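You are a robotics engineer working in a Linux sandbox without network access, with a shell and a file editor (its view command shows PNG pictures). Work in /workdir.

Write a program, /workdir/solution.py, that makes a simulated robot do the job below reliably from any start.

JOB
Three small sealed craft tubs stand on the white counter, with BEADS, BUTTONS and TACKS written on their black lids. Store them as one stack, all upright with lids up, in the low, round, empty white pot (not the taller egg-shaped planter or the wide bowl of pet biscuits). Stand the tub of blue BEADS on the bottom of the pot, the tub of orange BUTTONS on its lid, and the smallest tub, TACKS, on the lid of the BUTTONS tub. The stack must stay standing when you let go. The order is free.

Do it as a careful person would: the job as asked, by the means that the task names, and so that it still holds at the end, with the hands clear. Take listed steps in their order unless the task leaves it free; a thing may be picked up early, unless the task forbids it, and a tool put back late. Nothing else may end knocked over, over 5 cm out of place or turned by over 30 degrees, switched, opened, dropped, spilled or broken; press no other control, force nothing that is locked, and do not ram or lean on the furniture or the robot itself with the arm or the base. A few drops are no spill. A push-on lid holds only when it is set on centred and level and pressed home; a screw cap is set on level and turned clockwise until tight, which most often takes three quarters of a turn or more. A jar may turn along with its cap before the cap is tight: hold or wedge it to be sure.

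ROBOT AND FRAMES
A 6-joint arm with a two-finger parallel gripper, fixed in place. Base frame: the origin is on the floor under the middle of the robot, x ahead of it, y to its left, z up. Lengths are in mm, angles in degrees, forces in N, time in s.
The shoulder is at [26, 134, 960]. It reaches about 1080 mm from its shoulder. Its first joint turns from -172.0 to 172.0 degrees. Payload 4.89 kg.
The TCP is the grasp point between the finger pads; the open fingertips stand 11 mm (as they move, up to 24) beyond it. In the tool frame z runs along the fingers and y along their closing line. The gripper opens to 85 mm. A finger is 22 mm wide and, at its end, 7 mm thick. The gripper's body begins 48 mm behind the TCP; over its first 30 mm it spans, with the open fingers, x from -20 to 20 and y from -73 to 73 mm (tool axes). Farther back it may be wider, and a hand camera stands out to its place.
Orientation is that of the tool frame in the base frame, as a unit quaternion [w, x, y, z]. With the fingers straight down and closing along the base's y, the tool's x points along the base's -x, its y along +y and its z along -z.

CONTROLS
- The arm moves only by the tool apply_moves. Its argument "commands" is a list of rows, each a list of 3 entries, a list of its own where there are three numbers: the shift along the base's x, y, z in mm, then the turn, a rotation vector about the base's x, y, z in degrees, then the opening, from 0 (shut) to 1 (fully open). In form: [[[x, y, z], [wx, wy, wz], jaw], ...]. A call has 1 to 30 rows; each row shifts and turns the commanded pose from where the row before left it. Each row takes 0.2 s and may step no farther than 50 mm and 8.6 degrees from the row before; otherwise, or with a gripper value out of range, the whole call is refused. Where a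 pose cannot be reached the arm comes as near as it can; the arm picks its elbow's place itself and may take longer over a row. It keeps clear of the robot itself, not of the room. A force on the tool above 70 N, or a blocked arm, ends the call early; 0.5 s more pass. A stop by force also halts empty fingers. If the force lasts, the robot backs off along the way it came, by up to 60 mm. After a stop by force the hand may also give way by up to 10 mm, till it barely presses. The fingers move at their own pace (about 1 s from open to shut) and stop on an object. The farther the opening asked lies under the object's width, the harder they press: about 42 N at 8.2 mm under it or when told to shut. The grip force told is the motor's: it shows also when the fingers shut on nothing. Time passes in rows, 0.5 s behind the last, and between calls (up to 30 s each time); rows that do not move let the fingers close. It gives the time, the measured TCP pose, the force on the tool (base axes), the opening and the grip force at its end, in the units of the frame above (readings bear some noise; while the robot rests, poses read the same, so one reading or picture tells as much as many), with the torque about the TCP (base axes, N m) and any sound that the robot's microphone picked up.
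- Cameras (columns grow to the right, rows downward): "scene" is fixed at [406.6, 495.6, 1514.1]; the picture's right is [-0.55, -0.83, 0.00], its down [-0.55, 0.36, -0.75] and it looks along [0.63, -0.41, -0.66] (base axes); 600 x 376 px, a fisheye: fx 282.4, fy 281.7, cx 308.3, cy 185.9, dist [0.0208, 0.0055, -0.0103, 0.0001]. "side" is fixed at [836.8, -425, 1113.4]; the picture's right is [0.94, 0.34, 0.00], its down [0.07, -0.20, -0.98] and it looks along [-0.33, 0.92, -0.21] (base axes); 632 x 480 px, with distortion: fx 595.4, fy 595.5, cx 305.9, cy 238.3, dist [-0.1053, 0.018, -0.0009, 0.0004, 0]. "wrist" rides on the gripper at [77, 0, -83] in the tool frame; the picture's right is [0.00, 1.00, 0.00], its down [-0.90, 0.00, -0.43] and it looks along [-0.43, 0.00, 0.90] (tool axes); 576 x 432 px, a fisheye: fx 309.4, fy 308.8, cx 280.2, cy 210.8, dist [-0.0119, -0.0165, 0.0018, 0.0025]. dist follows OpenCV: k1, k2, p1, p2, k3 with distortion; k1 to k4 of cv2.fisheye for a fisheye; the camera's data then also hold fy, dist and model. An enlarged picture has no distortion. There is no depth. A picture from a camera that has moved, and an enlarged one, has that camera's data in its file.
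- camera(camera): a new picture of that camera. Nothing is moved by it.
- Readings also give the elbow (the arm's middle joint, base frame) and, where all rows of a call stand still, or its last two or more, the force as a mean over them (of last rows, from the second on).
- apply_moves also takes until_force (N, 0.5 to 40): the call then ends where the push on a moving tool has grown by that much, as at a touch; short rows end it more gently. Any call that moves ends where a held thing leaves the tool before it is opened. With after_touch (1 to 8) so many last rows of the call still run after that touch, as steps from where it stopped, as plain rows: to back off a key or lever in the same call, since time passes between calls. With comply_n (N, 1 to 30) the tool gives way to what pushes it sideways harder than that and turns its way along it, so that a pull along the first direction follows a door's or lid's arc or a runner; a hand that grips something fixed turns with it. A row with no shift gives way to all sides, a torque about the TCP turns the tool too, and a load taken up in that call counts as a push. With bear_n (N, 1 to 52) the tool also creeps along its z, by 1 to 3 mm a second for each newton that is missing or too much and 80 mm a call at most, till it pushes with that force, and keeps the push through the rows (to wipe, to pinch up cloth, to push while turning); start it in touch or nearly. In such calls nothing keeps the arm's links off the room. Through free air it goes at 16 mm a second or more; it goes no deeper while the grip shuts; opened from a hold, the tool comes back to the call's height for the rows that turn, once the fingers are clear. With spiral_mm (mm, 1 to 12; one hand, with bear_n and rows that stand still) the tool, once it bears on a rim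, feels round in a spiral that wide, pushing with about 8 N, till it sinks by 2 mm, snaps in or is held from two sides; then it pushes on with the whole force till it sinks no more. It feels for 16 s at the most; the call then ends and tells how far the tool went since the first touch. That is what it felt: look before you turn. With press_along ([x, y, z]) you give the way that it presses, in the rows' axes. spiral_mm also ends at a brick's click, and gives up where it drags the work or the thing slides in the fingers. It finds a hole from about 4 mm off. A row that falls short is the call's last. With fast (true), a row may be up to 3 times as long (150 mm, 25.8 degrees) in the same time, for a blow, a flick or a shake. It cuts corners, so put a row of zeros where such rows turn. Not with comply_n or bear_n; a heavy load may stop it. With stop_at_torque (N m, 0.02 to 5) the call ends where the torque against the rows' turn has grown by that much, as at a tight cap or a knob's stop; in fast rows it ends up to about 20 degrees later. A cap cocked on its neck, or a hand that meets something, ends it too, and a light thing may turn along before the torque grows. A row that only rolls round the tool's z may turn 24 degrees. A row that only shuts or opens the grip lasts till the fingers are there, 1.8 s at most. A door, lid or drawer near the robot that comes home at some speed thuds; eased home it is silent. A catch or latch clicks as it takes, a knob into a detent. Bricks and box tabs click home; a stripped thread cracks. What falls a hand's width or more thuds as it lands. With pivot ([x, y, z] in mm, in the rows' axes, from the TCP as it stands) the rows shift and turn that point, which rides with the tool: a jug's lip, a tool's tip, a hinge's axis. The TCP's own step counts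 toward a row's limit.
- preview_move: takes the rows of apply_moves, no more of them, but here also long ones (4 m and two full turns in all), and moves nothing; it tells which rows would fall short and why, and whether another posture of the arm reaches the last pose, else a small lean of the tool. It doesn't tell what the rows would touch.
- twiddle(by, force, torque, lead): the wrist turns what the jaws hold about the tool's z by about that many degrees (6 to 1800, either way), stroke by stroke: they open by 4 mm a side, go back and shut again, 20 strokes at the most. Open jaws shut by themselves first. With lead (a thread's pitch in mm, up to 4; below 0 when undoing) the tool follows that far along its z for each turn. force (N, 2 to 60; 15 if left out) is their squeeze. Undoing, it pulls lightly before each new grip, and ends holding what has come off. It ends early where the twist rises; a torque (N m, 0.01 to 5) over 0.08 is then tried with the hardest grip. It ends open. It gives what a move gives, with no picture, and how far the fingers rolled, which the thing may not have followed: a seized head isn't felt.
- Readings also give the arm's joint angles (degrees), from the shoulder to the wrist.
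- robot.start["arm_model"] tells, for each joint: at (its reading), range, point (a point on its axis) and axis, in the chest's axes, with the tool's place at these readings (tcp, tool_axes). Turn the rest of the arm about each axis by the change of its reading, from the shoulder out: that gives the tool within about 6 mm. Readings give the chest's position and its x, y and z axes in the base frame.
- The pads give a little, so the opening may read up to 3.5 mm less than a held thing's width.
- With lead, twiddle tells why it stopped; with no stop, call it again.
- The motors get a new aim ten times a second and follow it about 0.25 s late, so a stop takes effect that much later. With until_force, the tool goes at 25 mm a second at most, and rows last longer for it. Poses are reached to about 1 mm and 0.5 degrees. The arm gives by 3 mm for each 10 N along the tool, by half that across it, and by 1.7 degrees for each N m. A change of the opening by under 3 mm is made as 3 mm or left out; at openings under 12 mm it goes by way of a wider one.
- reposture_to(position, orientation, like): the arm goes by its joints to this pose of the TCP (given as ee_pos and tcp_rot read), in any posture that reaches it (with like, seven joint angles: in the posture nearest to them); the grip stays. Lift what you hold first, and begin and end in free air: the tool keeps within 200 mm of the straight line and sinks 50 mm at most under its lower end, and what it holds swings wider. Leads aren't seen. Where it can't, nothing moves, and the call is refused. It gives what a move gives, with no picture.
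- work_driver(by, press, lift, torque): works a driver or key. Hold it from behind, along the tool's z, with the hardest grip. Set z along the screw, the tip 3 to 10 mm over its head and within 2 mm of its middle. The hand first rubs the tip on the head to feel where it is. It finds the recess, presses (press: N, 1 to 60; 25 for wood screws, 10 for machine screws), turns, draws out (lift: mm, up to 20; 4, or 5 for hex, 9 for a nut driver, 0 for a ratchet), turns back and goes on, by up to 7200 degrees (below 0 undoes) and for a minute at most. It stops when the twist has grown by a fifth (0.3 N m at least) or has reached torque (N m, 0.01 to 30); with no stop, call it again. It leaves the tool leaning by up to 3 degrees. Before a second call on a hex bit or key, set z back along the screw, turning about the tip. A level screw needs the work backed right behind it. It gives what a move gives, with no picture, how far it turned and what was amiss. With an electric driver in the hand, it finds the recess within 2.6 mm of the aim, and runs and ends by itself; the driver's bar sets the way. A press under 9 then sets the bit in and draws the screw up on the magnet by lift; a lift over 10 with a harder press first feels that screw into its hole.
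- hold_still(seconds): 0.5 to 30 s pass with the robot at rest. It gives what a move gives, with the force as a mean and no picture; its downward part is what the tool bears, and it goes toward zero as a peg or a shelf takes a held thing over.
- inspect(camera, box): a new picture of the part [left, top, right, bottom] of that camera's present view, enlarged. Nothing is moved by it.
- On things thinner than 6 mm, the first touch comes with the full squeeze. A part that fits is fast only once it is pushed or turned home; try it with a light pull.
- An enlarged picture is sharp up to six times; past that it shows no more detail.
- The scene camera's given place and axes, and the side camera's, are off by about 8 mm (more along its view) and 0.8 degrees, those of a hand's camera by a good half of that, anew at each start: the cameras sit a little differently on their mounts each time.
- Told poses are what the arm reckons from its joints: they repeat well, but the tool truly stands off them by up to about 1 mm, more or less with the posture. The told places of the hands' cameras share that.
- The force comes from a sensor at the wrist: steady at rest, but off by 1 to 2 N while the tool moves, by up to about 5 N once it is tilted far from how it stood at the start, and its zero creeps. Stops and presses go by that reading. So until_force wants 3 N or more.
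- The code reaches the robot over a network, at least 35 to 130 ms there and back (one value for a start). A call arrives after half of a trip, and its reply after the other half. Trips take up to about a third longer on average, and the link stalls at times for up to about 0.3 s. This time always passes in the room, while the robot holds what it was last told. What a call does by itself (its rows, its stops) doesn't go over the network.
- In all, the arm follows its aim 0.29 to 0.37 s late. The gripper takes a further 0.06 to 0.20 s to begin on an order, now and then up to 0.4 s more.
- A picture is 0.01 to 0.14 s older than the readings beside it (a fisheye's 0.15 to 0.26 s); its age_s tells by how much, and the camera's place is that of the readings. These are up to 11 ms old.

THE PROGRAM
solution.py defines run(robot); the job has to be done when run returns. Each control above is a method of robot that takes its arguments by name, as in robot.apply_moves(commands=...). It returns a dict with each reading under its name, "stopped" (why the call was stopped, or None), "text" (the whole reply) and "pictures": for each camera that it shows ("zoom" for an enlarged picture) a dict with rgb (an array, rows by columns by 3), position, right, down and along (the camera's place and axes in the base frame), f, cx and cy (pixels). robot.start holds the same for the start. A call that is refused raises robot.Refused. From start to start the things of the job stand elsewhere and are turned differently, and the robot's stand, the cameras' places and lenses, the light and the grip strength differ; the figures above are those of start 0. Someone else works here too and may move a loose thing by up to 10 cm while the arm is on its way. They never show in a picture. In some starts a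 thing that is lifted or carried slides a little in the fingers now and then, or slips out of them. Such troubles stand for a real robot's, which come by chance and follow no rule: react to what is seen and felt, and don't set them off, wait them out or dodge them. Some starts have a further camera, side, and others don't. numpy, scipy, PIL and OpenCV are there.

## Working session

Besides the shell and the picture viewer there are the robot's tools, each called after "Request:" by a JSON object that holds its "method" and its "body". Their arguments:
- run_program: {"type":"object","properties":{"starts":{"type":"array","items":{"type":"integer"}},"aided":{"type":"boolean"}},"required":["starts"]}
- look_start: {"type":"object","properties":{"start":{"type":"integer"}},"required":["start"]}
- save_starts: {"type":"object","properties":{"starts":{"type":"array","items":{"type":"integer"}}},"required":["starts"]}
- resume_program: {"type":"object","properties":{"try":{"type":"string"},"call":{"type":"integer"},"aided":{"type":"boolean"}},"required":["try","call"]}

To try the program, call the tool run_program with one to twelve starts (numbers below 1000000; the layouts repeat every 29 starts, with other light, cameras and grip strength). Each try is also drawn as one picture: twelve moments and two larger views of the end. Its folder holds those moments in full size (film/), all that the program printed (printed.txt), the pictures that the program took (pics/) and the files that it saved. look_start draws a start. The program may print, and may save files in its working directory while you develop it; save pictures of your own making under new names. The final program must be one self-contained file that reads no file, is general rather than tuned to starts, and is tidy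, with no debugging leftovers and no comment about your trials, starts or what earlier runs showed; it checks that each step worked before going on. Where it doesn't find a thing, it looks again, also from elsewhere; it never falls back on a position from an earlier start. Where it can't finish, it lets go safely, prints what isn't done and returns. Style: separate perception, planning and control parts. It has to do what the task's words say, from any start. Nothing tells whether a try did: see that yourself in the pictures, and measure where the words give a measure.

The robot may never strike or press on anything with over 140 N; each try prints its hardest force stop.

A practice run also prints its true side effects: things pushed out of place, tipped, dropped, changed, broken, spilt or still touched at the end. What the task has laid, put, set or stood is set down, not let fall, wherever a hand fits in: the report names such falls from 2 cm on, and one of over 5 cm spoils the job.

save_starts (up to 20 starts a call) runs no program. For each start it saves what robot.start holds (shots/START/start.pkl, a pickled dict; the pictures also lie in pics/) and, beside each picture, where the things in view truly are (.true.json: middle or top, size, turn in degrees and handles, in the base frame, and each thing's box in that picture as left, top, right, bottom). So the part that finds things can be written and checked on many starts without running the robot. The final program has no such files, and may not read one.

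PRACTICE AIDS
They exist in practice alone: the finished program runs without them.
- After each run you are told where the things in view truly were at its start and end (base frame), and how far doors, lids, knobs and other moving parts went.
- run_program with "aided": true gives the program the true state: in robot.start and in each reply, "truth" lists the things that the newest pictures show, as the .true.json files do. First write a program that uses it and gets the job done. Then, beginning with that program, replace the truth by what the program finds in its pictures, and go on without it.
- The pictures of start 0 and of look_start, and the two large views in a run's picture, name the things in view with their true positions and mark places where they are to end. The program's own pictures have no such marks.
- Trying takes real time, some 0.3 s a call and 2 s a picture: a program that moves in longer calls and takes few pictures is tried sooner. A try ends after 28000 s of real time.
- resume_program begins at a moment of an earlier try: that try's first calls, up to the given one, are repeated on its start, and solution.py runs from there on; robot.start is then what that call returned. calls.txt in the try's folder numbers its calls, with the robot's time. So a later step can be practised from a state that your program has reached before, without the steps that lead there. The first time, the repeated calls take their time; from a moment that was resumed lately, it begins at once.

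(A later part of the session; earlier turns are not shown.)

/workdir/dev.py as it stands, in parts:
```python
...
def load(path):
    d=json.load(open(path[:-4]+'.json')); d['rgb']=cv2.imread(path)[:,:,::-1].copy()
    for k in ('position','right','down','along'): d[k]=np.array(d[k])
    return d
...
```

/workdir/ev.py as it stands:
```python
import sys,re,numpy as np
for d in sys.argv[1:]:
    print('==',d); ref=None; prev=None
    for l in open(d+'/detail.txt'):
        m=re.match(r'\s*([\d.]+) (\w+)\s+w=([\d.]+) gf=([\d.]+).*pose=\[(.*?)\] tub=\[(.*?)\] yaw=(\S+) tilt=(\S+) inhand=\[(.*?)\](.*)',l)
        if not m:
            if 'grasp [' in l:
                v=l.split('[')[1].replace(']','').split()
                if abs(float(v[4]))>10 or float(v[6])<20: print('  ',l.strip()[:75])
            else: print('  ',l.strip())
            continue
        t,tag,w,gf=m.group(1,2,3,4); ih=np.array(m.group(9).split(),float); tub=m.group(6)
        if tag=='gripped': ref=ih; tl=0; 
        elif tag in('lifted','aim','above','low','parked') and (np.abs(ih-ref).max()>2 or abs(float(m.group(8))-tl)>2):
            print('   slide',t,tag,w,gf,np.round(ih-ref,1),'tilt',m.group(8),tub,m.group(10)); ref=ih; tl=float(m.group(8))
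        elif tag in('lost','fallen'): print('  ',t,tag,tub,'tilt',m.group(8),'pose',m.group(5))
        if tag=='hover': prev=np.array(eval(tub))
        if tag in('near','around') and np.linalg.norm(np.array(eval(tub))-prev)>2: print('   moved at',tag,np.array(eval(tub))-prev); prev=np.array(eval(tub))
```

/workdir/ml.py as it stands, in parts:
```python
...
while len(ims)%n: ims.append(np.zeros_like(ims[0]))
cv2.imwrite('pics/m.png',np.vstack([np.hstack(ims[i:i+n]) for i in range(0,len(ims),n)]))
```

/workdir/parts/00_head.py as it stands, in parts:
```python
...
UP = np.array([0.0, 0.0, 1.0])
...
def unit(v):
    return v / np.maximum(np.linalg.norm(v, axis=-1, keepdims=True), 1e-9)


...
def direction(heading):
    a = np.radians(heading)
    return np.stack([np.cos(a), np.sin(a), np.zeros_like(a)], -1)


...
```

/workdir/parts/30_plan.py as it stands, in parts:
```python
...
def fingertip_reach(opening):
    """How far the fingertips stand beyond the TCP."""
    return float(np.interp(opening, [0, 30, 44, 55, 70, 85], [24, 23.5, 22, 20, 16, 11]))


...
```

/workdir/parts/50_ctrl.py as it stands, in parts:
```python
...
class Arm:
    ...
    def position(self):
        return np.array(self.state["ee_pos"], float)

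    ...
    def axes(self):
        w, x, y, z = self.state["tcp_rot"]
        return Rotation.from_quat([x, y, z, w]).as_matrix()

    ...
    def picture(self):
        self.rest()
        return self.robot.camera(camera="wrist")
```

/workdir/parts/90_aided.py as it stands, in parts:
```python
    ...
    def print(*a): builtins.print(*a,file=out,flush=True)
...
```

```bash
cd /workdir
cat > parts/10_things.py <<'E'

# --------------------------------------------------------------------------------------------
# What the things look like
# --------------------------------------------------------------------------------------------

@dataclass(frozen=True)
class Kind:
    name: str
    radius: float
    height: float
    hue: float          # of the contents: +1 blue, -1 orange, 0 grey


BEADS = Kind("BEADS", 29.0, 60.0, 1.0)
BUTTONS = Kind("BUTTONS", 29.0, 50.0, -1.0)
TACKS = Kind("TACKS", 23.0, 40.0, 0.0)
STACK = (BEADS, BUTTONS, TACKS)
LID_THICKNESS = 10.0


@dataclass(frozen=True)
class Turned:
    """A round thing: its outline, and its rings (radius, height) that are darker inside."""
    outline: tuple
    rings: tuple


POT = Turned(((42, 0), (77, 22), (86, 46), (81, 82), (72, 92), (68, 92), (76, 80), (80, 46),
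              (71, 24), (42, 5)), ((69.0, 92.0),))
PLANTER = Turned(((45, 0), (75, 25), (82, 73), (65, 135), (48, 150), (0, 150)), ((46.5, 150.0),))
TOWEL_ROLL = Turned(((78, 0), (78, 8), (62, 8), (62, 288), (14, 288), (14, 360)), ((20.0, 288.0),))
POT_FLOOR = 5.0

E
cat > parts/20_view.py <<'E'

# --------------------------------------------------------------------------------------------
# Perception
# --------------------------------------------------------------------------------------------

class View:
    """A picture of the hand camera, with the hand's state when it was taken."""

    def __init__(self, picture, tcp, axes, opening, mount=np.zeros(6)):
        self.rgb = np.asarray(picture["rgb"], np.float32)
        self.grey = self.rgb.mean(2)
        self.focal = np.array([picture["f"], picture.get("fy", picture["f"])])
        self.middle = np.array([picture["cx"], picture["cy"]])
        self.told_position = np.array(picture["position"], float)
        self.told_axes = np.array([picture["right"], picture["down"], picture["along"]], float).T
        self.tcp, self.tool, self.opening = tcp, axes, opening
        self.angles = np.linspace(0, 1.45, 400)
        self.radii = self._lens(picture)
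        self.remount(mount)
        rows, columns = np.indices(self.grey.shape)
        self.pixels = np.dstack([columns, rows]).astype(float)
        self.open_sight = self._open_sight()

    def _lens(self, picture):
        """Distance from the picture's middle, in focal lengths, at each angle off the axis."""
        k = picture.get("dist", np.zeros(4))
        if picture.get("model") == "fisheye":
            return self.angles * np.polyval([k[3], k[2], k[1], k[0], 1], self.angles ** 2)
        slope = np.tan(self.angles)
        return np.maximum.accumulate(slope * np.polyval([k[1], k[0], 1], slope ** 2))

    def _open_sight(self, margin=5.0):
        """Mask of the pixels that show neither the hand nor the lens's dark corners."""
        origin, rays = self.tool.T @ (self.position - self.tcp), self.rays(self.pixels) @ self.tool
        half, tip = self.opening / 2, fingertip_reach(self.opening)
        hidden = self.rays(self.pixels) @ self.axes[:, 2] < np.cos(np.radians(55))
        for x in (-12, 0, 12):
            run = (x - origin[0]) / np.minimum(rays[..., 0], -1e-6)
            y, z = np.abs(origin[1] + run * rays[..., 1]), origin[2] + run * rays[..., 2]
            hidden |= (z < tip + margin) & (y > half - margin) & (y < half + 14 + margin)
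            hidden |= (z < tip - 38 + margin) & (y > half - margin - 0.9 * (tip - 38 - z))
            hidden |= z < -46 + margin
        return ~hidden

    def remount(self, mount):
        """Applies a correction (shift, turn) of the camera's seat, in the camera's own axes."""
        self.position = self.told_position + self.told_axes @ mount[:3]
        self.axes = self.told_axes @ Rotation.from_rotvec(mount[3:], degrees=True).as_matrix()

    def project(self, points):
        local = (np.asarray(points, float) - self.position) @ self.axes
        off_axis = np.hypot(local[..., 0], local[..., 1]) + 1e-9
        radius = np.interp(np.arctan2(off_axis, local[..., 2]), self.angles, self.radii)
        return local[..., :2] * (radius / off_axis)[..., None] * self.focal + self.middle

    def rays(self, pixels):
        flat = (np.asarray(pixels, float) - self.middle) / self.focal
        radius = np.linalg.norm(flat, axis=-1, keepdims=True) + 1e-9
        angle = np.interp(radius, self.radii, self.angles)
        return np.concatenate([flat / radius * np.sin(angle), np.cos(angle)], -1) @ self.axes.T

    def on_level(self, pixels, height):
        rays = self.rays(pixels)
        return self.position + rays * (height - self.position[2]) / np.minimum(rays[..., 2:], -1e-3)

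    @staticmethod
    def sample(image, pixels):
        """Values of an image at pixels of any array shape; 0 outside the picture."""
        flat = np.asarray(pixels, np.float32).reshape(-1, 2)
        block = np.resize(flat, (len(flat) // 1024 + 1, 1024, 2))
        values = cv2.remap(np.asarray(image, np.float32), block, None, cv2.INTER_LINEAR)
        values = values.reshape(-1, *image.shape[2:])[:len(flat)]
        return values.reshape(*np.shape(pixels)[:-1], *image.shape[2:])

    def sees(self, pixels):
        return self.sample(self.open_sight, pixels) > 0.99

    def white_level(self):
        return float(np.percentile(self.grey[self.open_sight], 90))


def find_labels(view):
    """Pixel middles of patches of light lettering that lie wholly on a black ground."""
    grey, white = cv2.GaussianBlur(view.grey, (0, 0), 0.7), view.white_level()
    found = []
    for size in (7, 13):
        disc = cv2.getStructuringElement(cv2.MORPH_ELLIPSE, (size, size))
        ground = cv2.morphologyEx(grey, cv2.MORPH_OPEN, disc)
        ink = np.where(ground < 0.45 * white, grey - ground, 0)
        strokes = (ink > 0.12 * white).astype(np.uint8)
        words = cv2.morphologyEx(strokes, cv2.MORPH_CLOSE, disc)
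        labels, _ = ndimage.label(words, np.ones((3, 3)))
        for index, box in enumerate(ndimage.find_objects(labels), 1):
            box = tuple(slice(max(part.start - 8, 0), part.stop + 8) for part in box)
            word = labels[box] == index
            if word.sum() < 10:
                continue
            distance = ndimage.distance_transform_edt(~word)
            around = (distance > 1.5) & (distance <= 2.5)
            colours = view.rgb[box][word].mean(0)
            dark = np.median(grey[box][around])
            if np.percentile(grey[box][around], 85) > 0.48 * white or dark > 0.4 * white \
                    or np.ptp(colours) > 0.25 * colours.max() or ink[box][word].max() < 0.2 * white:
                continue
            weights = np.maximum(grey[box] - dark, 0) * (distance <= 1.5)
            middle = np.average(view.pixels[box].reshape(-1, 2), 0, weights.ravel())
            spread = np.sqrt(np.linalg.eigvalsh(np.cov(view.pixels[box][word].T) + 0.1 * np.eye(2)))
            if spread[1] > 1.3 * spread[0] and view.sees(middle):
                found.append((middle, spread[1]))
    found.sort(key=lambda label: -label[1])
    kept = []
    for middle, spread in found:
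        if all(np.linalg.norm(middle - other) > 2 * size for other, size in kept):
            kept.append((middle, spread))
    return kept

E
cat > t_lab.py <<'E'
import sys,glob,pickle,time,numpy as np,cv2
exec(''.join(open(f).read() for f in sorted(glob.glob('parts/[0-4]*.py'))))
np.set_printoptions(precision=1,suppress=True,linewidth=170)
TUBS={'bead pot':BEADS,'button pot':BUTTONS,'tack pot':TACKS}
def views_of(d,tags=None,mount=np.zeros(6)):
    log=pickle.load(open(d+'/log.pkl','rb')); out=[]; T={}
    for i,e in enumerate(log):
        T=dict(T); T.update({t['name']:t for t in e['truth'] or [] if 'centre' in t})
        if tags and e['tag'].split()[0] not in tags: continue
        v=View(e['pic'],e['p'],e['R'],e['width'],mount); v.tag=e['tag']; v.T=T; v.i=i; out.append(v)
    return out
RUNS=sorted(glob.glob('runs/00[56]_*'))
if __name__=='__main__':
  for d in RUNS:
    V=views_of(d,['first','survey','hover','near','aim','placed']); T=[v for v in V if v.tag=='survey'][-1].T
    hit=miss=fp=0; ms=[]
    for v in V:
        L=find_labels(v); TT=T if v.tag in('first','survey') else v.T; used=set()
        for n,k in TUBS.items():
            if n not in TT: continue
            p=np.array(TT[n]['centre'])+[0,0,k.height/2]; uv=v.project(p)
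            dd=[np.linalg.norm(l[0]-uv) for l in L]; tol=14*309/np.linalg.norm(p-v.position)+3
            if dd and min(dd)<tol: hit+=1; used.add(int(np.argmin(dd)))
            elif v.sees(uv) and v.tag in('first','survey'): miss+=1; ms.append((v.i,n[:3],int(np.linalg.norm(p-v.position))))
            elif v.sees(uv) and n in v.tag and 'aim' not in v.tag: ms.append((v.i,v.tag))
        fp+=len(L)-len(used)
    print(d,hit,miss,fp,ms)
E
python3 t_lab.py
```

```text
Traceback (most recent call last):
  File "/workdir/t_lab.py", line 18, in <module>
    L=find_labels(v); TT=T if v.tag in('first','survey') else v.T; used=set()
  File "<string>", line 200, in find_labels
  File "<string>", line 168, in sees
  File "<string>", line 165, in sample
TypeError: reshape() takes exactly 1 argument (0 given)
```

```bash
cd /workdir; sed -i 's/return values.reshape(\*np.shape(pixels)\[:-1\], \*image.shape\[2:\])/return values.reshape(np.shape(pixels)[:-1] + image.shape[2:])/' parts/20_view.py; time python3 t_lab.py
```

```text
runs/005_start0 49 0 20 [(9, 'hover bead pot'), (20, 'near button pot')]
runs/005_start1 47 2 9 [(3, 'tac', 684), (4, 'tac', 743)]
runs/005_start2 35 2 17 [(3, 'tac', 670), (5, 'tac', 790)]
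runs/006_start10 41 3 23 [(0, 'bea', 683), (1, 'bea', 767), (2, 'bea', 707)]
runs/006_start11 45 6 19 [(0, 'bea', 722), (1, 'tac', 710), (2, 'tac', 701), (3, 'tac', 751), (4, 'tac', 845), (6, 'tac', 640), (29, 'near button pot')]
runs/006_start14 46 6 20 [(0, 'bea', 809), (0, 'tac', 786), (1, 'bea', 766), (2, 'bea', 702), (4, 'bea', 750), (4, 'tac', 792)]
runs/006_start18 51 1 40 [(8, 'bea', 504)]
runs/006_start19 60 1 21 [(4, 'tac', 775)]
runs/006_start21 44 2 29 [(1, 'tac', 681), (4, 'tac', 812)]
runs/006_start22 53 0 19 []
runs/006_start3 53 0 18 []
runs/006_start5 51 0 15 []
runs/006_start8 51 0 35 []
real	0m21.752s
user	0m20.737s
sys	0m1.150s
```

```bash
cd /workdir; cat > t2.py <<'E'
from t_lab import *
ims=[]
for d,i in [('005_start0',9),('005_start0',20),('006_start11',29),('006_start11',6),('006_start18',8),('006_start14',4)]:
    v=views_of('runs/'+d)[i]; im=v.rgb[:,:,::-1].astype('u1').copy(); im[~v.open_sight]=im[~v.open_sight]//2+np.array([60,0,0],'u1')
    for m,s in find_labels(v): cv2.circle(im,tuple(int(x) for x in m),int(3*s),(0,0,255),1)
    cv2.putText(im,f'{v.white_level():.0f}',(5,20),0,.6,(0,0,255),2); ims.append(im)
cv2.imwrite('pics/m.png',np.vstack([np.hstack(ims[:3]),np.hstack(ims[3:])]))
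E
python3 t2.py
```

```text
(no output)
```

View /workdir/pics/m.png

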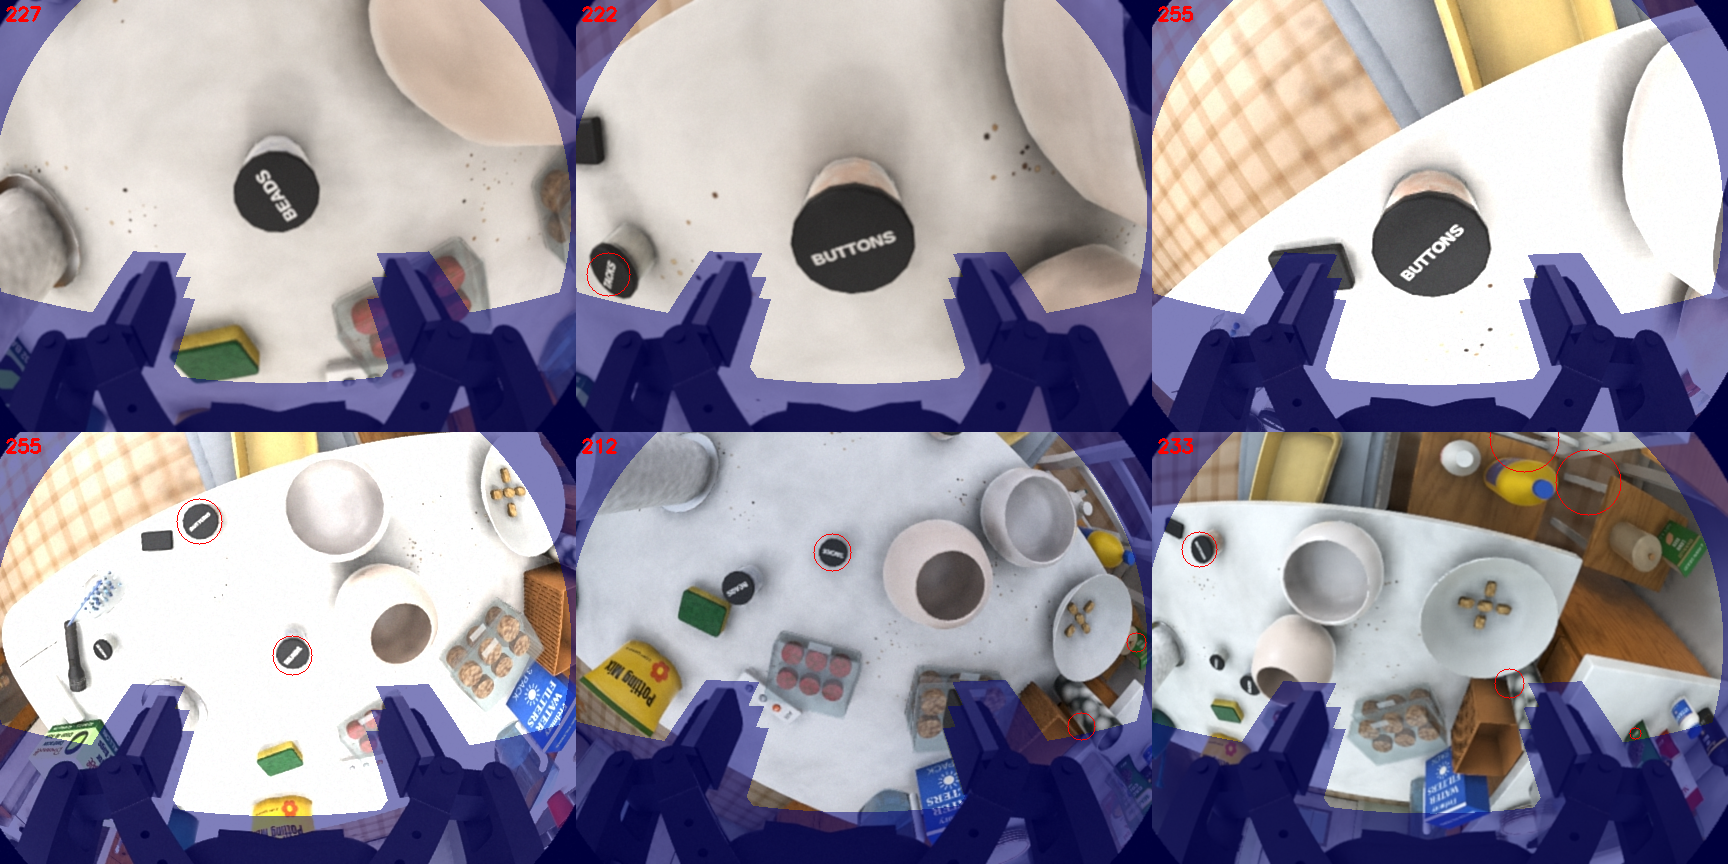

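```bash
cd /workdir; python3 - <<'E'
s=open('parts/20_view.py').read()
s=s[:s.index('def find_labels')]
s+='''def find_labels(view):
    """Pixel middles and half lengths of light words that are enclosed by a black ground."""
    grey, white = cv2.GaussianBlur(view.grey, (0, 0), 0.6), view.white_level()
    found = []
    for level in (0.3, 0.4, 0.5, 0.62):
        _, islands, stats, _ = cv2.connectedComponentsWithStats(
            (grey > level * white).astype(np.uint8), connectivity=4)
        ink = (stats[:, cv2.CC_STAT_AREA] < 2500)[islands] & (islands > 0)
        words = cv2.morphologyEx(ink.astype(np.uint8), cv2.MORPH_CLOSE, np.ones((7, 7), np.uint8))
        words, _ = ndimage.label(words, np.ones((3, 3)))
        for index, box in enumerate(ndimage.find_objects(words), 1):
            box = tuple(slice(max(part.start - 4, 0), part.stop + 4) for part in box)
            word = words[box] == index
            if word.sum() < 8 or not view.open_sight[box][word].all():
                continue
            distance = ndimage.distance_transform_edt(~word)
            ground = np.median(view.rgb[box][(distance > 1) & (distance <= 2.5)], 0)
            letters = view.rgb[box][word].mean(0)
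            spread = np.sqrt(np.linalg.eigvalsh(np.cov(view.pixels[box][word].T) + 0.1 * np.eye(2)))
            if (ground.mean() < 0.42 * white and np.ptp(ground) < 0.1 * white
                    and np.ptp(letters) < 0.25 * letters.max() and spread[1] > 1.3 * spread[0]
                    and grey[box][word].max() > ground.mean() + 0.15 * white):
                weights = np.maximum(grey[box] - ground.mean(), 0) * (distance <= 1.5)
                middle = np.average(view.pixels[box].reshape(-1, 2), 0, weights.ravel())
                found.append((middle, np.sqrt(3) * spread[1]))
    kept = []
    for middle, length in sorted(found, key=lambda label: -label[1]):
        if all(np.linalg.norm(middle - other) > 1.2 * size for other, size in kept):
            kept.append((middle, length))
    return kept

'''
open('parts/20_view.py','w').write(s)
E
time python3 t_lab.py
```

```text
runs/005_start0 51 0 15 []
runs/005_start1 46 2 7 [(0, 'tac', 685), (4, 'tac', 743)]
runs/005_start2 35 0 15 []
runs/006_start10 43 2 21 [(1, 'bea', 767), (5, 'bea', 612)]
runs/006_start11 51 3 10 [(0, 'tac', 695), (2, 'bea', 655), (2, 'tac', 701)]
runs/006_start14 50 2 17 [(4, 'tac', 792), (6, 'tac', 590)]
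runs/006_start18 51 0 28 []
runs/006_start19 61 0 16 []
runs/006_start21 45 0 25 []
runs/006_start22 54 0 14 []
runs/006_start3 50 0 9 []
runs/006_start5 49 0 17 [(28, 'placed button pot')]
runs/006_start8 52 0 23 []
real	0m22.264s
user	0m21.666s
sys	0m1.566s
```

```bash
cd /workdir; python3 - <<'E'
s=open('parts/10_things.py').read()
s=s.replace('''@dataclass(frozen=True)
class Turned''','''@dataclass
class Tub:
    """A tub's place: the middle of its lid's face, and the way from its base to its lid."""
    kind: Kind
    top: np.ndarray
    axis: np.ndarray = field(default_factory=UP.copy)

    @property
    def middle(self):
        return self.top - self.axis * self.kind.height / 2

    @property
    def foot(self):
        return self.top - self.axis * self.kind.height

    def ring(self, depth, count=36, share=1.0):
        """Points round the tub, `depth` below its lid's face."""
        across = unit(np.cross(self.axis, UP if abs(self.axis[2]) < 0.7 else [1.0, 0, 0]))
        spokes = direction(np.arange(count) * 360.0 / count)[:, :2] @ \\
            np.array([across, np.cross(self.axis, across)])
        return self.top - depth * self.axis + share * self.kind.radius * spokes

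    def lid_rims(self):
        return np.vstack([self.ring(0.5), self.ring(LID_THICKNESS)])

    def surface(self):
        depths = np.linspace(0, self.kind.height, 13)
        return np.vstack([self.ring(depth) for depth in depths] +
                         [self.ring(depth, 18, share) for depth in depths[[0, -1]]
                          for share in (0.25, 0.5, 0.75)])

    def moved(self, motion):
        """The tub after a shift and a turn (six numbers) about its lid's middle."""
        turn = Rotation.from_rotvec(motion[3:], degrees=True)
        return Tub(self.kind, self.top + motion[:3], turn.apply(self.axis))


@dataclass(frozen=True)
class Turned''')
open('parts/10_things.py','w').write(s)
E
cat > parts/22_lids.py <<'E'

def outline_samples(pixels, count):
    """Evenly spread points on the convex hull of some pixels, with their outward normals."""
    hull = cv2.convexHull(pixels.astype(np.float32))[:, 0].astype(float)
    sides = np.roll(hull, -1, 0) - hull
    run = np.r_[0, np.cumsum(np.linalg.norm(sides, axis=1))]
    marks = (np.arange(count) + 0.5) / count * run[-1]
    side = np.searchsorted(run, marks) - 1
    points = hull[side] + unit(sides[side]) * (marks - run[side])[:, None]
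    normals = unit(sides[side] @ [[0, -1], [1, 0]])
    return points, normals * np.sign(((points - hull.mean(0)) * normals).sum(1))[:, None]


def rising_edges(view, points, normals, reach, darkest=None):
    """The best dark-to-light step along each normal: its pixel and its steepness."""
    steps = np.arange(-reach - 3, reach + 3.01, 0.5)
    levels = view.sample(view.grey, points[:, None] + steps[:, None] * normals[:, None])
    slopes = ndimage.gaussian_filter1d(levels, 1.6, axis=1, order=1)[:, 5:-5] * 2
    peaks = (slopes[:, 1:-1] >= slopes[:, :-2]) & (slopes[:, 1:-1] > slopes[:, 2:])
    if darkest is not None:
        peaks &= np.minimum(levels[:, 1:-11], levels[:, 3:-9]) < darkest
    best = np.where(peaks, slopes[:, 1:-1], 0).argmax(1)
    rows = np.arange(len(points))
    before, at, after = (slopes[rows, best + k] for k in range(3))
    fine = np.clip(0.5 * (after - before) / np.maximum(2 * at - before - after, 1e-6), -1, 1)
    edges = points + (steps[best + 6] + 0.5 * fine)[:, None] * normals
    return edges, np.where(peaks[rows, best], at, 0)


def lid_shade(view, tub):
    """How light the lid's face is, as a share of the picture's white."""
    pixels = view.project(np.vstack([tub.ring(0, 24, 0.55), tub.ring(0, 24, 0.75)]))
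    return np.median(view.sample(view.grey, pixels)) / view.white_level()


def fit_lid(views, tub, freedoms, reaches=(5.0, 2.5, 1.5)):
    """Fits a tub to the outline of its black lid.

    Each row of `freedoms` is a motion of about the size to be expected.  Returns the tub and the
    share of the outline in sight that bears it out.
    """
    freedoms = np.atleast_2d(freedoms)
    amounts = np.zeros(len(freedoms))
    for reach in reaches:
        now, evidence, in_sight = tub.moved(amounts @ freedoms), [], 0
        for view in views:
            scale = view.focal[0] / np.linalg.norm(now.top - view.position)
            points, normals = outline_samples(view.project(now.lid_rims()), 64)
            seen = view.sees(points + 3 * normals)
            if seen.sum() < 16:
                continue
            black = min(np.percentile(view.sample(view.grey, points - 3 * scale * normals)[seen], 40),
                        0.4 * view.white_level())
            edges, slopes = rising_edges(view, points, normals, max(reach * scale, 2.0),
                                         1.35 * black + 10)
            good = seen & (slopes > 2.0)
            evidence.append((view, normals[good], (edges * normals).sum(1)[good],
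                             max(0.5, 0.3 * scale)))
            in_sight += seen.sum()
        if sum(len(item[1]) for item in evidence) < 10:
            return tub, 0.0

        def misfits(values):
            rims = tub.moved(values @ freedoms).lid_rims()
            return np.concatenate([((view.project(rims) @ normals.T).max(0) - offsets) / noise
                                   for view, normals, offsets, noise in evidence])

        amounts = least_squares(lambda values: np.r_[misfits(values), values], amounts,
                                loss="cauchy" if reach < 4 else "soft_l1").x
    return tub.moved(amounts @ freedoms), float((np.abs(misfits(amounts)) < 2.2).sum() / in_sight)


def shifts(level, height):
    """Freedoms of a tub that may be shifted but not turned."""
    return np.diag([level, level, height, 0, 0, 0])[:3]


def contents_hue(views, tub):
    """Blueness less redness of the tub's flank, against the picture's own white."""
    hues = []
    for view in views:
        points = np.vstack([tub.ring(tub.kind.height * share, 24, 0.9) for share in (0.6, 0.75)])
        pixels = view.project(points)
        lid = cv2.convexHull(view.project(tub.lid_rims()).astype(np.float32))
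        clear = [cv2.pointPolygonTest(lid, (float(u), float(v)), True) < -2 for u, v in pixels]
        colours = view.sample(view.rgb, pixels[clear & view.sees(pixels)])
        light = view.open_sight & (view.grey > 0.6 * view.white_level()) & (view.grey < 245) & \
            (np.ptp(view.rgb, axis=2) < 0.15 * view.grey)
        if len(colours) and light.any():
            colours = colours / np.median(view.rgb[light], 0)
            hues.extend((colours[:, 2] - colours[:, 0]) / colours.mean(1))
    return float(np.mean(hues)) if len(hues) > 3 else None


def meeting_point(origins, rays):
    across = np.eye(3) - rays[:, :, None] * rays[:, None, :]
    return np.linalg.solve(across.sum(0) + 1e-9 * np.eye(3), np.einsum("nij,nj->i", across, origins))


def label_tracks(views, tolerance):
    """Groups the labels of several views into points in space: (point, [(view, pixel), ...])."""
    marks = [(number, pixel, length) for number, view in enumerate(views)
             for pixel, length in find_labels(view)]
    if len(marks) < 3:
        return []
    numbers = np.array([mark[0] for mark in marks])
    lengths = np.array([mark[2] / views[mark[0]].focal[0] for mark in marks])
    origins = np.array([views[number].position for number in numbers])
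    rays = np.array([views[number].rays(pixel) for number, pixel, _ in marks])

    def backers(point):
        ranges = ((point - origins) * rays).sum(1)
        misses = np.linalg.norm(origins + ranges[:, None] * rays - point, axis=1)
        fits = np.flatnonzero((misses < tolerance) & (ranges * lengths > 6) & (ranges * lengths < 32))
        fits = fits[np.argsort(misses[fits])]
        return fits[np.unique(numbers[fits], return_index=True)[1]]

    groups = [backers(meeting_point(origins[[a, b]], rays[[a, b]]))
              for a in range(len(marks)) for b in range(a)
              if numbers[a] != numbers[b] and rays[a] @ rays[b] < 0.99]
    tracks, taken = [], set()
    for group in sorted(groups, key=len, reverse=True):
        if len(group) >= 3 and not taken & set(group):
            group = [k for k in backers(meeting_point(origins[group], rays[group])) if k not in taken]
            if len(group) >= 3:
                taken |= set(group)
                tracks.append((meeting_point(origins[group], rays[group]),
                               [(views[numbers[k]], marks[k][1]) for k in group]))
    return tracks


def calibrate_mount(views, tracks):
    """The correction of the camera's seat under which all sightings of the labels agree."""
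    expected = np.array([3.0, 3.0, 4.0, 0.4, 0.4, 0.4])

    def misfits(values):
        for view in views:
            view.remount(values[:6] * expected)
        errors = [(view.project(point) - pixel) / 0.35
                  for point, (_, sightings) in zip(values[6:].reshape(-1, 3), tracks)
                  for view, pixel in sightings]
        return np.r_[np.ravel(errors), values[:6]]

    values = np.r_[np.zeros(6), np.ravel([point for point, _ in tracks])]
    values = least_squares(misfits, values, loss="soft_l1").x
    values = least_squares(misfits, values, loss="cauchy", f_scale=2.0).x
    misfits(values)
    return values[:6] * expected

E
cat > t3.py <<'E'
from t_lab import *
for d in RUNS:
    V=views_of(d,['first','survey']); T=V[-1].T; t0=time.time()
    tr=label_tracks(V,12); good=[]
    for p,s in tr:
        r=[fit_lid([v for v,_ in s],Tub(k,p),shifts(3,3)) for k in (BEADS,TACKS)]
        if max(x[1] for x in r)>.3: good.append((p,s))
        else: print('   rej',p,len(s),[round(x[1],2) for x in r])
    m=calibrate_mount(V,good); tr=label_tracks(V,4)
    print(d,'mount',np.round(m[:3],1),np.round(m[3:],2).tolist(),round(time.time()-t0,1))
    for p,s in tr:
        r=[fit_lid([v for v,_ in s],Tub(k,p),shifts(3,1)) for k in (BEADS,TACKS)]
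        n=min(TUBS,key=lambda n:np.linalg.norm(T[n]['centre']-p) if n in T else 1e9); tp=np.array(T[n]['centre'])+[0,0,TUBS[n].height/2]
        b=max(r,key=lambda x:x[1])
        if b[1]<.3: continue
        h=contents_hue([v for v,_ in s],Tub(TUBS[n],b[0].top))
        print('   ',n[:4],len(s),p-tp,b[0].top-tp,[round(x[1],2) for x in r],h and round(h,3))
E
python3 t3.py
```

```text
   rej [310.1 850.3 882.9] 3 [0.22, 0.22]
runs/005_start0 mount [ 0.7 -0.1  2.3] [-0.5, 0.24, 0.88] 1.0
    butt 9 [-0.2 -1.6 -2.1] [-0.2 -1.1 -5.5] [0.67, 0.36] -0.146
    tack 9 [-1.5 -1.5 -1.9] [-0.  -1.5 -5.8] [0.24, 0.68] -0.02
    bead 9 [-0.5 -1.9 -0.8] [ 1.3 -0.9 -6. ] [0.79, 0.36] 0.041
    bead 4 [-244.2  245.8   -7.2] [-239.2  242.2   -6.5] [0.44, 0.61] -0.018
runs/005_start1 mount [ 2.4 -0.4  0.3] [-0.03, 0.07, 0.27] 0.8
    butt 9 [-0.1 -0.5 -0.1] [ 1.2 -0.  -3.3] [0.75, 0.39] -0.124
    bead 9 [-0.7 -0.4  0.1] [ 1.1 -1.  -4. ] [0.76, 0.37] 0.062
    tack 7 [-1.1 -1.4  0.8] [ 1.8  0.6 -3. ] [0.26, 0.68] 0.0
runs/005_start2 mount [ 4.2 -0.7 -1.3] [0.17, -0.07, -0.29] 1.0
    butt 10 [-3.1  0.4 -4.4] [-2.5  0.5 -6.1] [0.83, 0.36] -0.059
    bead 10 [-2.4 -0.5 -3.7] [-2.1 -0.  -5.8] [0.88, 0.39] 0.129
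    tack 7 [-3.7  0.5 -3. ] [-1.9  0.  -4.7] [0.27, 0.94] 0.05
    bead 4 [-141.6  350.1   -7.7] [-139.8  346.5   -9.5] [0.44, 0.52] 0.045
runs/006_start10 mount [-1.  -1.7 -1.7] [0.56, -0.08, -0.18] 1.1
    butt 9 [-0.8  1.3 -1.1] [-0.8  1.9 -3.8] [0.75, 0.38] -0.126
    tack 8 [-0.2  1.2  0.3] [ 4.6  0.6 -4.1] [0.32, 0.83] 0.011
    bead 7 [-0.8  2.4 -0.2] [ 1.3  3.4 -5.6] [0.83, 0.4] 0.076
    butt 5 [-25.8 355.    2.7] [-23.7 359.3   1.9] [0.42, 0.36] 0.012
runs/006_start11 mount [-0.5 -0.3 -5.1] [-0.02, 0.04, -0.05] 0.9
    butt 9 [-0.  -2.  -1.2] [ 0.3 -1.9 -4. ] [0.72, 0.36] -0.155
    bead 8 [-0.7 -1.6 -0.5] [ 0.5 -0.4 -4.7] [0.75, 0.47] 0.047
    tack 7 [-1.5 -2.8 -0.6] [ 1.3 -2.9 -3.1] [0.28, 0.82] -0.001
runs/006_start14 mount [1.2 0.3 0.1] [-0.02, 0.06, -0.34] 1.0
    butt 9 [-1.1 -0.1 -2.1] [-0.5  0.4 -4.9] [0.74, 0.34] -0.125
    bead 9 [-1.2 -0.2 -0.9] [-0.2  0.9 -5.1] [0.76, 0.47] 0.047
    tack 6 [-1.1 -0.3 -1.4] [ 2.2  1.  -3.9] [0.23, 0.81] 0.001
    bead 4 [-244.1  211.9   -8.6] [-243.5  209.4   -6.4] [0.42, 0.25] -0.012
   rej [1152.1  322.6  887.2] 3 [0.3, 0.28]
runs/006_start18 mount [ 8.9  1.4 -3.2] [0.05, -0.09, 0.05] 1.4
    tack 10 [ 0.5  1.4 -1.3] [ 0.5  1.9 -3.1] [0.2, 0.73] 0.013
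    bead 9 [ 1.1  3.9 -1.3] [ 2.2  2.2 -4.9] [0.82, 0.39] 0.079
    butt 6 [ 0.7  1.4 -0.5] [ 0.6  1.9 -3.3] [0.72, 0.37] -0.104
    tack 4 [251.8 215.8  10.1] [242.  208.3  17.5] [0.36, 0.39] -0.07
   rej [309.2 860.5 893.4] 3 [0.21, 0.21]
runs/006_start19 mount [ 2.3 -0.1  8.8] [0.07, -0.04, 0.26] 1.0
    butt 9 [-1.1  1.4 -0.6] [-0.1  1.8 -2.9] [0.88, 0.3] -0.102
    bead 9 [-0.9  1.3  0.4] [-0.1  1.9 -2.7] [0.86, 0.34] 0.074
    tack 7 [-1.5  1.2  0.5] [ 1.3  2.4 -2. ] [0.28, 0.89] 0.011
runs/006_start21 mount [0.6 0.5 6.7] [-0.11, -0.05, -0.14] 1.2
    butt 9 [-3.7  1.6 -1.3] [-2.6  1.3 -3.4] [0.91, 0.38] -0.075
    tack 9 [-4.2  1.5 -0.2] [-2.1  1.3 -2. ] [0.28, 0.93] 0.053
    bead 9 [-3.8  0.  -0.2] [-3.4  1.2 -2.5] [0.81, 0.49] 0.133
    bead 3 [-301.9  389.6  -12.7] [-298.9  385.4  -12.9] [0.52, 0.56] 0.023
   rej [1203.2  388.4  886.3] 4 [0.23, 0.24]
runs/006_start22 mount [0.8 4.  6.1] [-0.76, -0.13, -0.23] 1.2
    tack 10 [0.5 0.  0.2] [ 0.6  0.1 -2.7] [0.0, 0.69] 0.015
    bead 10 [-0.2 -1.1  1.2] [ 1.3 -1.7 -3.1] [0.81, 0.37] 0.067
    butt 6 [ 0.1 -0.2 -0.4] [ 1.  -0.8 -3.8] [0.71, 0.37] -0.094
runs/006_start3 mount [ 4.1 -1.3 -8. ] [-0.11, 0.36, 0.14] 1.1
    butt 9 [ 1.9  0.3 -2. ] [ 2.4  0.8 -4.1] [0.87, 0.39] -0.145
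    bead 9 [ 0.9 -0.1 -1.5] [ 2.5  0.6 -4.2] [0.85, 0.3] 0.056
    tack 9 [ 0.6  0.7 -1.3] [ 1.6  1.  -3.7] [0.2, 0.87] -0.006
runs/006_start5 mount [ 2.6 -0.5  0.6] [-0.31, 0.41, 0.47] 1.3
    butt 9 [3.2 0.1 0.9] [ 2.9  0.3 -0.4] [0.86, 0.37] -0.06
    tack 9 [2.6 0.4 1.4] [2.3 0.7 0. ] [0.24, 0.86] 0.074
    bead 8 [3.5 0.3 0.7] [ 4.7 -0.1 -2.1] [0.82, 0.46] 0.108
    tack 3 [-12.5 428.9  11.7] [-11.8 437.2   7.9] [0.42, 0.39] 0.039
runs/006_start8 mount [ 0.4 -1.9 -5.2] [0.34, 0.22, 0.43] 1.2
    bead 9 [2.4 0.1 0.3] [ 1.8 -0.6 -1.8] [0.84, 0.36] 0.052
    tack 9 [ 2.  -0.6  0.1] [ 3.1 -2.2 -2.1] [0.26, 0.94] 0.004
    butt 8 [1.8 0.2 0. ] [0.7 0.6 0.3] [0.8, 0.39] -0.086
    tack 4 [272.8 292.    9.5] [271.7 287.6  11.3] [0.41, 0.46] -0.004
```

```bash
cd /workdir; cat > parts/24_scene.py <<'E'

class Grid:
    """Square cells over a level region."""

    def __init__(self, low, high, cell):
        self.cell = cell
        self.xy = np.dstack(np.meshgrid(*(np.arange(a, b, cell) for a, b in zip(low[:2], high[:2]))))

    def at(self, height):
        return np.dstack([self.xy, np.full(self.xy.shape[:2], float(height))])

    def warp(self, view, height, image=None):
        """The view laid on the level at `height`, and the mask of the cells it shows."""
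        coarse = view.project(self.at(height)[::4, ::4]).astype(np.float32)
        rows, columns = np.indices(self.xy.shape[:2], np.float32) / 4
        pixels = cv2.remap(coarse, columns, rows, cv2.INTER_LINEAR, borderValue=(-1e4, -1e4))
        laid = cv2.remap(view.grey if image is None else image, pixels, None, cv2.INTER_LINEAR)
        seen = cv2.remap(view.open_sight.astype(np.uint8), pixels, None, cv2.INTER_NEAREST)
        return laid, seen


def ring_votes(views, grid, radius, height):
    """For each cell, how well the views show a ring round it that is darker inside."""
    span = int((radius + 8) / grid.cell)
    spokes = np.dstack(np.meshgrid(*[np.arange(-span, span + 1)] * 2)) * grid.cell
    band = np.exp(-0.5 * ((np.linalg.norm(spokes, axis=2) - radius) / 1.5) ** 2)
    band = (band / band.sum()).astype(np.float32)
    outward = (unit(spokes) * band[..., None]).astype(np.float32)
    votes, weights = 0.0, 0.0
    for view in views:
        laid, seen = grid.warp(view, height)
        seen = cv2.erode(seen, np.ones((5, 5), np.uint8)).astype(np.float32)
        slope = np.dstack(np.gradient(cv2.GaussianBlur(laid, (0, 0), 0.8), grid.cell)[::-1])
        slope *= (seen / (np.linalg.norm(slope, axis=2) + 2.0))[..., None]
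        votes = votes + sum(cv2.filter2D(slope[..., k], -1, outward[..., k]) for k in (0, 1))
        weights = weights + cv2.filter2D(seen, -1, band)
    return votes / np.maximum(weights, min(2.5, 0.6 * len(views)))


def find_turned(views, thing, low, high, counter):
    """Where a round thing most likely stands in a region, and the vote for that place."""
    widest = max(radius for radius, _ in thing.rings) + 10
    grid = Grid(low - widest, high + widest, 2.0)
    votes = np.mean([ring_votes(views, grid, radius, counter + height)
                     for radius, height in thing.rings], 0)
    best = np.unravel_index(votes.argmax(), votes.shape)
    return np.r_[grid.xy[best], counter], float(votes[best])


def raised_points(views, low, high, counter):
    """Points above the counter at which the views agree on a pattern (a plane sweep)."""
    grid = Grid(low, high, 3.0)
    heights = counter + np.arange(-12, 380, 6.0)
    images = [cv2.GaussianBlur(view.grey, (0, 0), 0.8) for view in views]

    def mean(image):
        return cv2.blur(image, (7, 7))

    scores = []
    for height in heights:
        total, own, count = 0.0, 0.0, 0.0
        for view, image in zip(views, images):
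            laid, seen = grid.warp(view, height, image)
            steep = np.linalg.norm(grid.xy - view.position[:2], axis=2) < \
                1.7 * (view.position[2] - height)
            seen = cv2.erode(seen, np.ones((9, 9), np.uint8)) * steep.astype(np.float32)
            detail = laid - cv2.GaussianBlur(laid, (0, 0), 2.0)
            detail *= seen / np.sqrt(mean(detail * detail) + 6.0)
            total, own, count = total + detail, own + detail * detail, count + seen
        agreement = mean(total * total - own) / np.maximum(mean(count * (count - 1)), 16)
        scores.append(agreement)
    scores = np.array(scores)
    return grid, heights, scores

E
cat > t4.py <<'E'
from t_lab import *
from scipy.spatial.transform import Rotation
def anchor(T,p):
    ref={'round planter':((689,478),-45),'key fob':((757,85),-65),'bag of glass beads':((884,14),-25)}
    for k,(q,y) in ref.items():
        if k in T: return (Rotation.from_euler('z',T[k]['yaw']-y,degrees=True).apply(np.r_[np.array(p)-q,0])+T[k]['centre'])[:2]
ims=[]
for d in RUNS:
    V=views_of(d,['first','survey']); T=V[-1].T; t0=time.time()
    tr=[t for t in label_tracks(V,12) if len(t[1])>=6]; m=calibrate_mount(V,tr); tr=[t for t in label_tracks(V,4) if len(t[1])>=6]
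    P=np.array([t[0] for t in tr]); counter=P[:,2].mean()-50
    lo,hi=P.min(0)-330,P.max(0)+330; out=''
    for th,tp in ((POT,np.array(T['glazed pot']['centre'][:2])),(PLANTER,anchor(T,(689,478))),(TOWEL_ROLL,anchor(T,(1089,226))),(Turned((),((78,8),)),anchor(T,(1089,226))),(Turned((),((62,288),)),anchor(T,(1089,226)))):
        g=Grid(lo-80,hi+80,2.); v=ring_votes(V,g,th.rings[0][0],counter+th.rings[0][1]); near=np.linalg.norm(g.xy-tp,axis=2)<15
        b=np.unravel_index(np.where(near,v,-1).argmax(),v.shape)
        out+=f' | {g.xy[b]-tp} {v[near].max():.2f} {v[np.linalg.norm(g.xy-tp,axis=2)>40].max():.2f}'
    print(d[5:],out,round(time.time()-t0,1))
    if d[-2:] in('11','18','10','t3'):
        t0=time.time(); g,H,S=raised_points(V,lo,hi,counter); print(time.time()-t0)
        b=S.argmax(0); mx=S.max(0); im=cv2.applyColorMap(np.clip((H[b]-counter)/300*255,0,255).astype('u1'),cv2.COLORMAP_JET)*np.clip((mx-.15)/.3,0,1)[...,None]
        ortho=np.dstack([g.warp(V[3],counter)[0]]*3)
        ims.append(cv2.resize(np.vstack([im,ortho]).astype('u1'),(470,940),interpolation=cv2.INTER_NEAREST))
cv2.imwrite('pics/m.png',np.hstack(ims))
E
python3 t4.py
```

```text
005_start0  | [-0.2 -3.8] 0.72 0.28 | [ 0.8 -3.8] 0.84 0.28 | [-3.2 -1.8] 0.73 0.40 | [-9.2 -1.8] 0.31 0.40 | [14.8 -1.8] -0.11 0.24 2.7
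005_start1  | [-0.1 -2.4] 0.71 0.31 | [-1.1 -2.4] 0.83 0.22 | [-7.1 -2.4] 0.11 0.32 | [-9.1 -0.4] 0.38 0.35 | [14.9  1.6] -0.01 0.22 2.6
005_start2  | [-0.4 -3.5] 0.72 0.29 | [-2.4 -1.5] 0.86 0.40 | [-2.4  0.5] 0.33 0.32 | [-8.4  0.5] 0.41 0.38 | [13.6 -5.5] -0.04 0.20 3.3
006_start10  | [-2.3 -0.2] 0.71 0.32 | [-1.3 -0.2] 0.83 0.29 | [-11.3   1.8] 0.13 0.33 | [-9.3  1.8] 0.37 0.41 | [14.7 -2.2] 0.00 0.21 2.9
3.5663516521453857
006_start11  | [-0.  -2.8] 0.59 0.28 | [-0.  -2.8] 0.84 0.29 | [-0.   1.2] 0.00 0.36 | [-8.  -2.8] 0.38 0.42 | [-14.    5.2] 0.00 0.24 3.3
3.808924674987793
006_start14  | [-1.5 -3.3] 0.73 0.27 | [-2.5 -3.3] 0.84 0.27 | [-14.5  -3.3] 0.00 0.32 | [-10.5  -1.3] 0.41 0.43 | [-2.5  0.7] 0.00 0.24 3.0
006_start18  | [-0.4  1.9] 0.69 0.29 | [-0.4  0.9] 0.84 0.28 | [1.6 2.9] 0.87 0.33 | [-12.4   6.9] 0.28 0.34 | [  9.6 -11.1] -0.09 0.20 3.6
3.975818634033203
006_start19  | [-1.1 -0.6] 0.72 0.27 | [-2.1 -0.6] 0.85 0.25 | [-2.1  1.4] 0.50 0.33 | [-8.1  1.4] 0.32 0.38 | [  7.9 -12.6] -0.04 0.19 2.6
006_start21  | [-3.7 -2.2] 0.69 0.28 | [-3.7 -2.2] 0.83 0.23 | [-7.7  1.8] 0.34 0.34 | [-9.7  1.8] 0.42 0.38 | [  4.3 -14.2] 0.02 0.22 3.1
006_start22  | [-0.9  0.9] 0.71 0.29 | [-0.9 -1.1] 0.85 0.34 | [ 1.1 -1.1] 0.87 0.40 | [ 9.1 10.9] 0.23 0.38 | [11.1  8.9] -0.01 0.23 3.7
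006_start3  | [ 1.9 -0.7] 0.75 0.34 | [2.9 0.3] 0.85 0.22 | [0.9 0.3] 0.32 0.29 | [-5.1  0.3] 0.35 0.37 | [12.9 -5.7] -0.03 0.17 2.8
2.4383203983306885
006_start5  | [3.5 1.3] 0.76 0.29 | [4.5 1.3] 0.87 0.36 | [4.5 1.3] 0.32 0.32 | [-3.5 -0.7] 0.33 0.34 | [-13.5   5.3] 0.01 0.19 2.9
006_start8  | [2.4 0.3] 0.74 0.33 | [ 2.4 -0.7] 0.86 0.29 | [ 4.4 -0.7] 0.69 0.41 | [-11.6  -0.7] 0.29 0.37 | [-13.6  -0.7] -0.08 0.22 2.9
```

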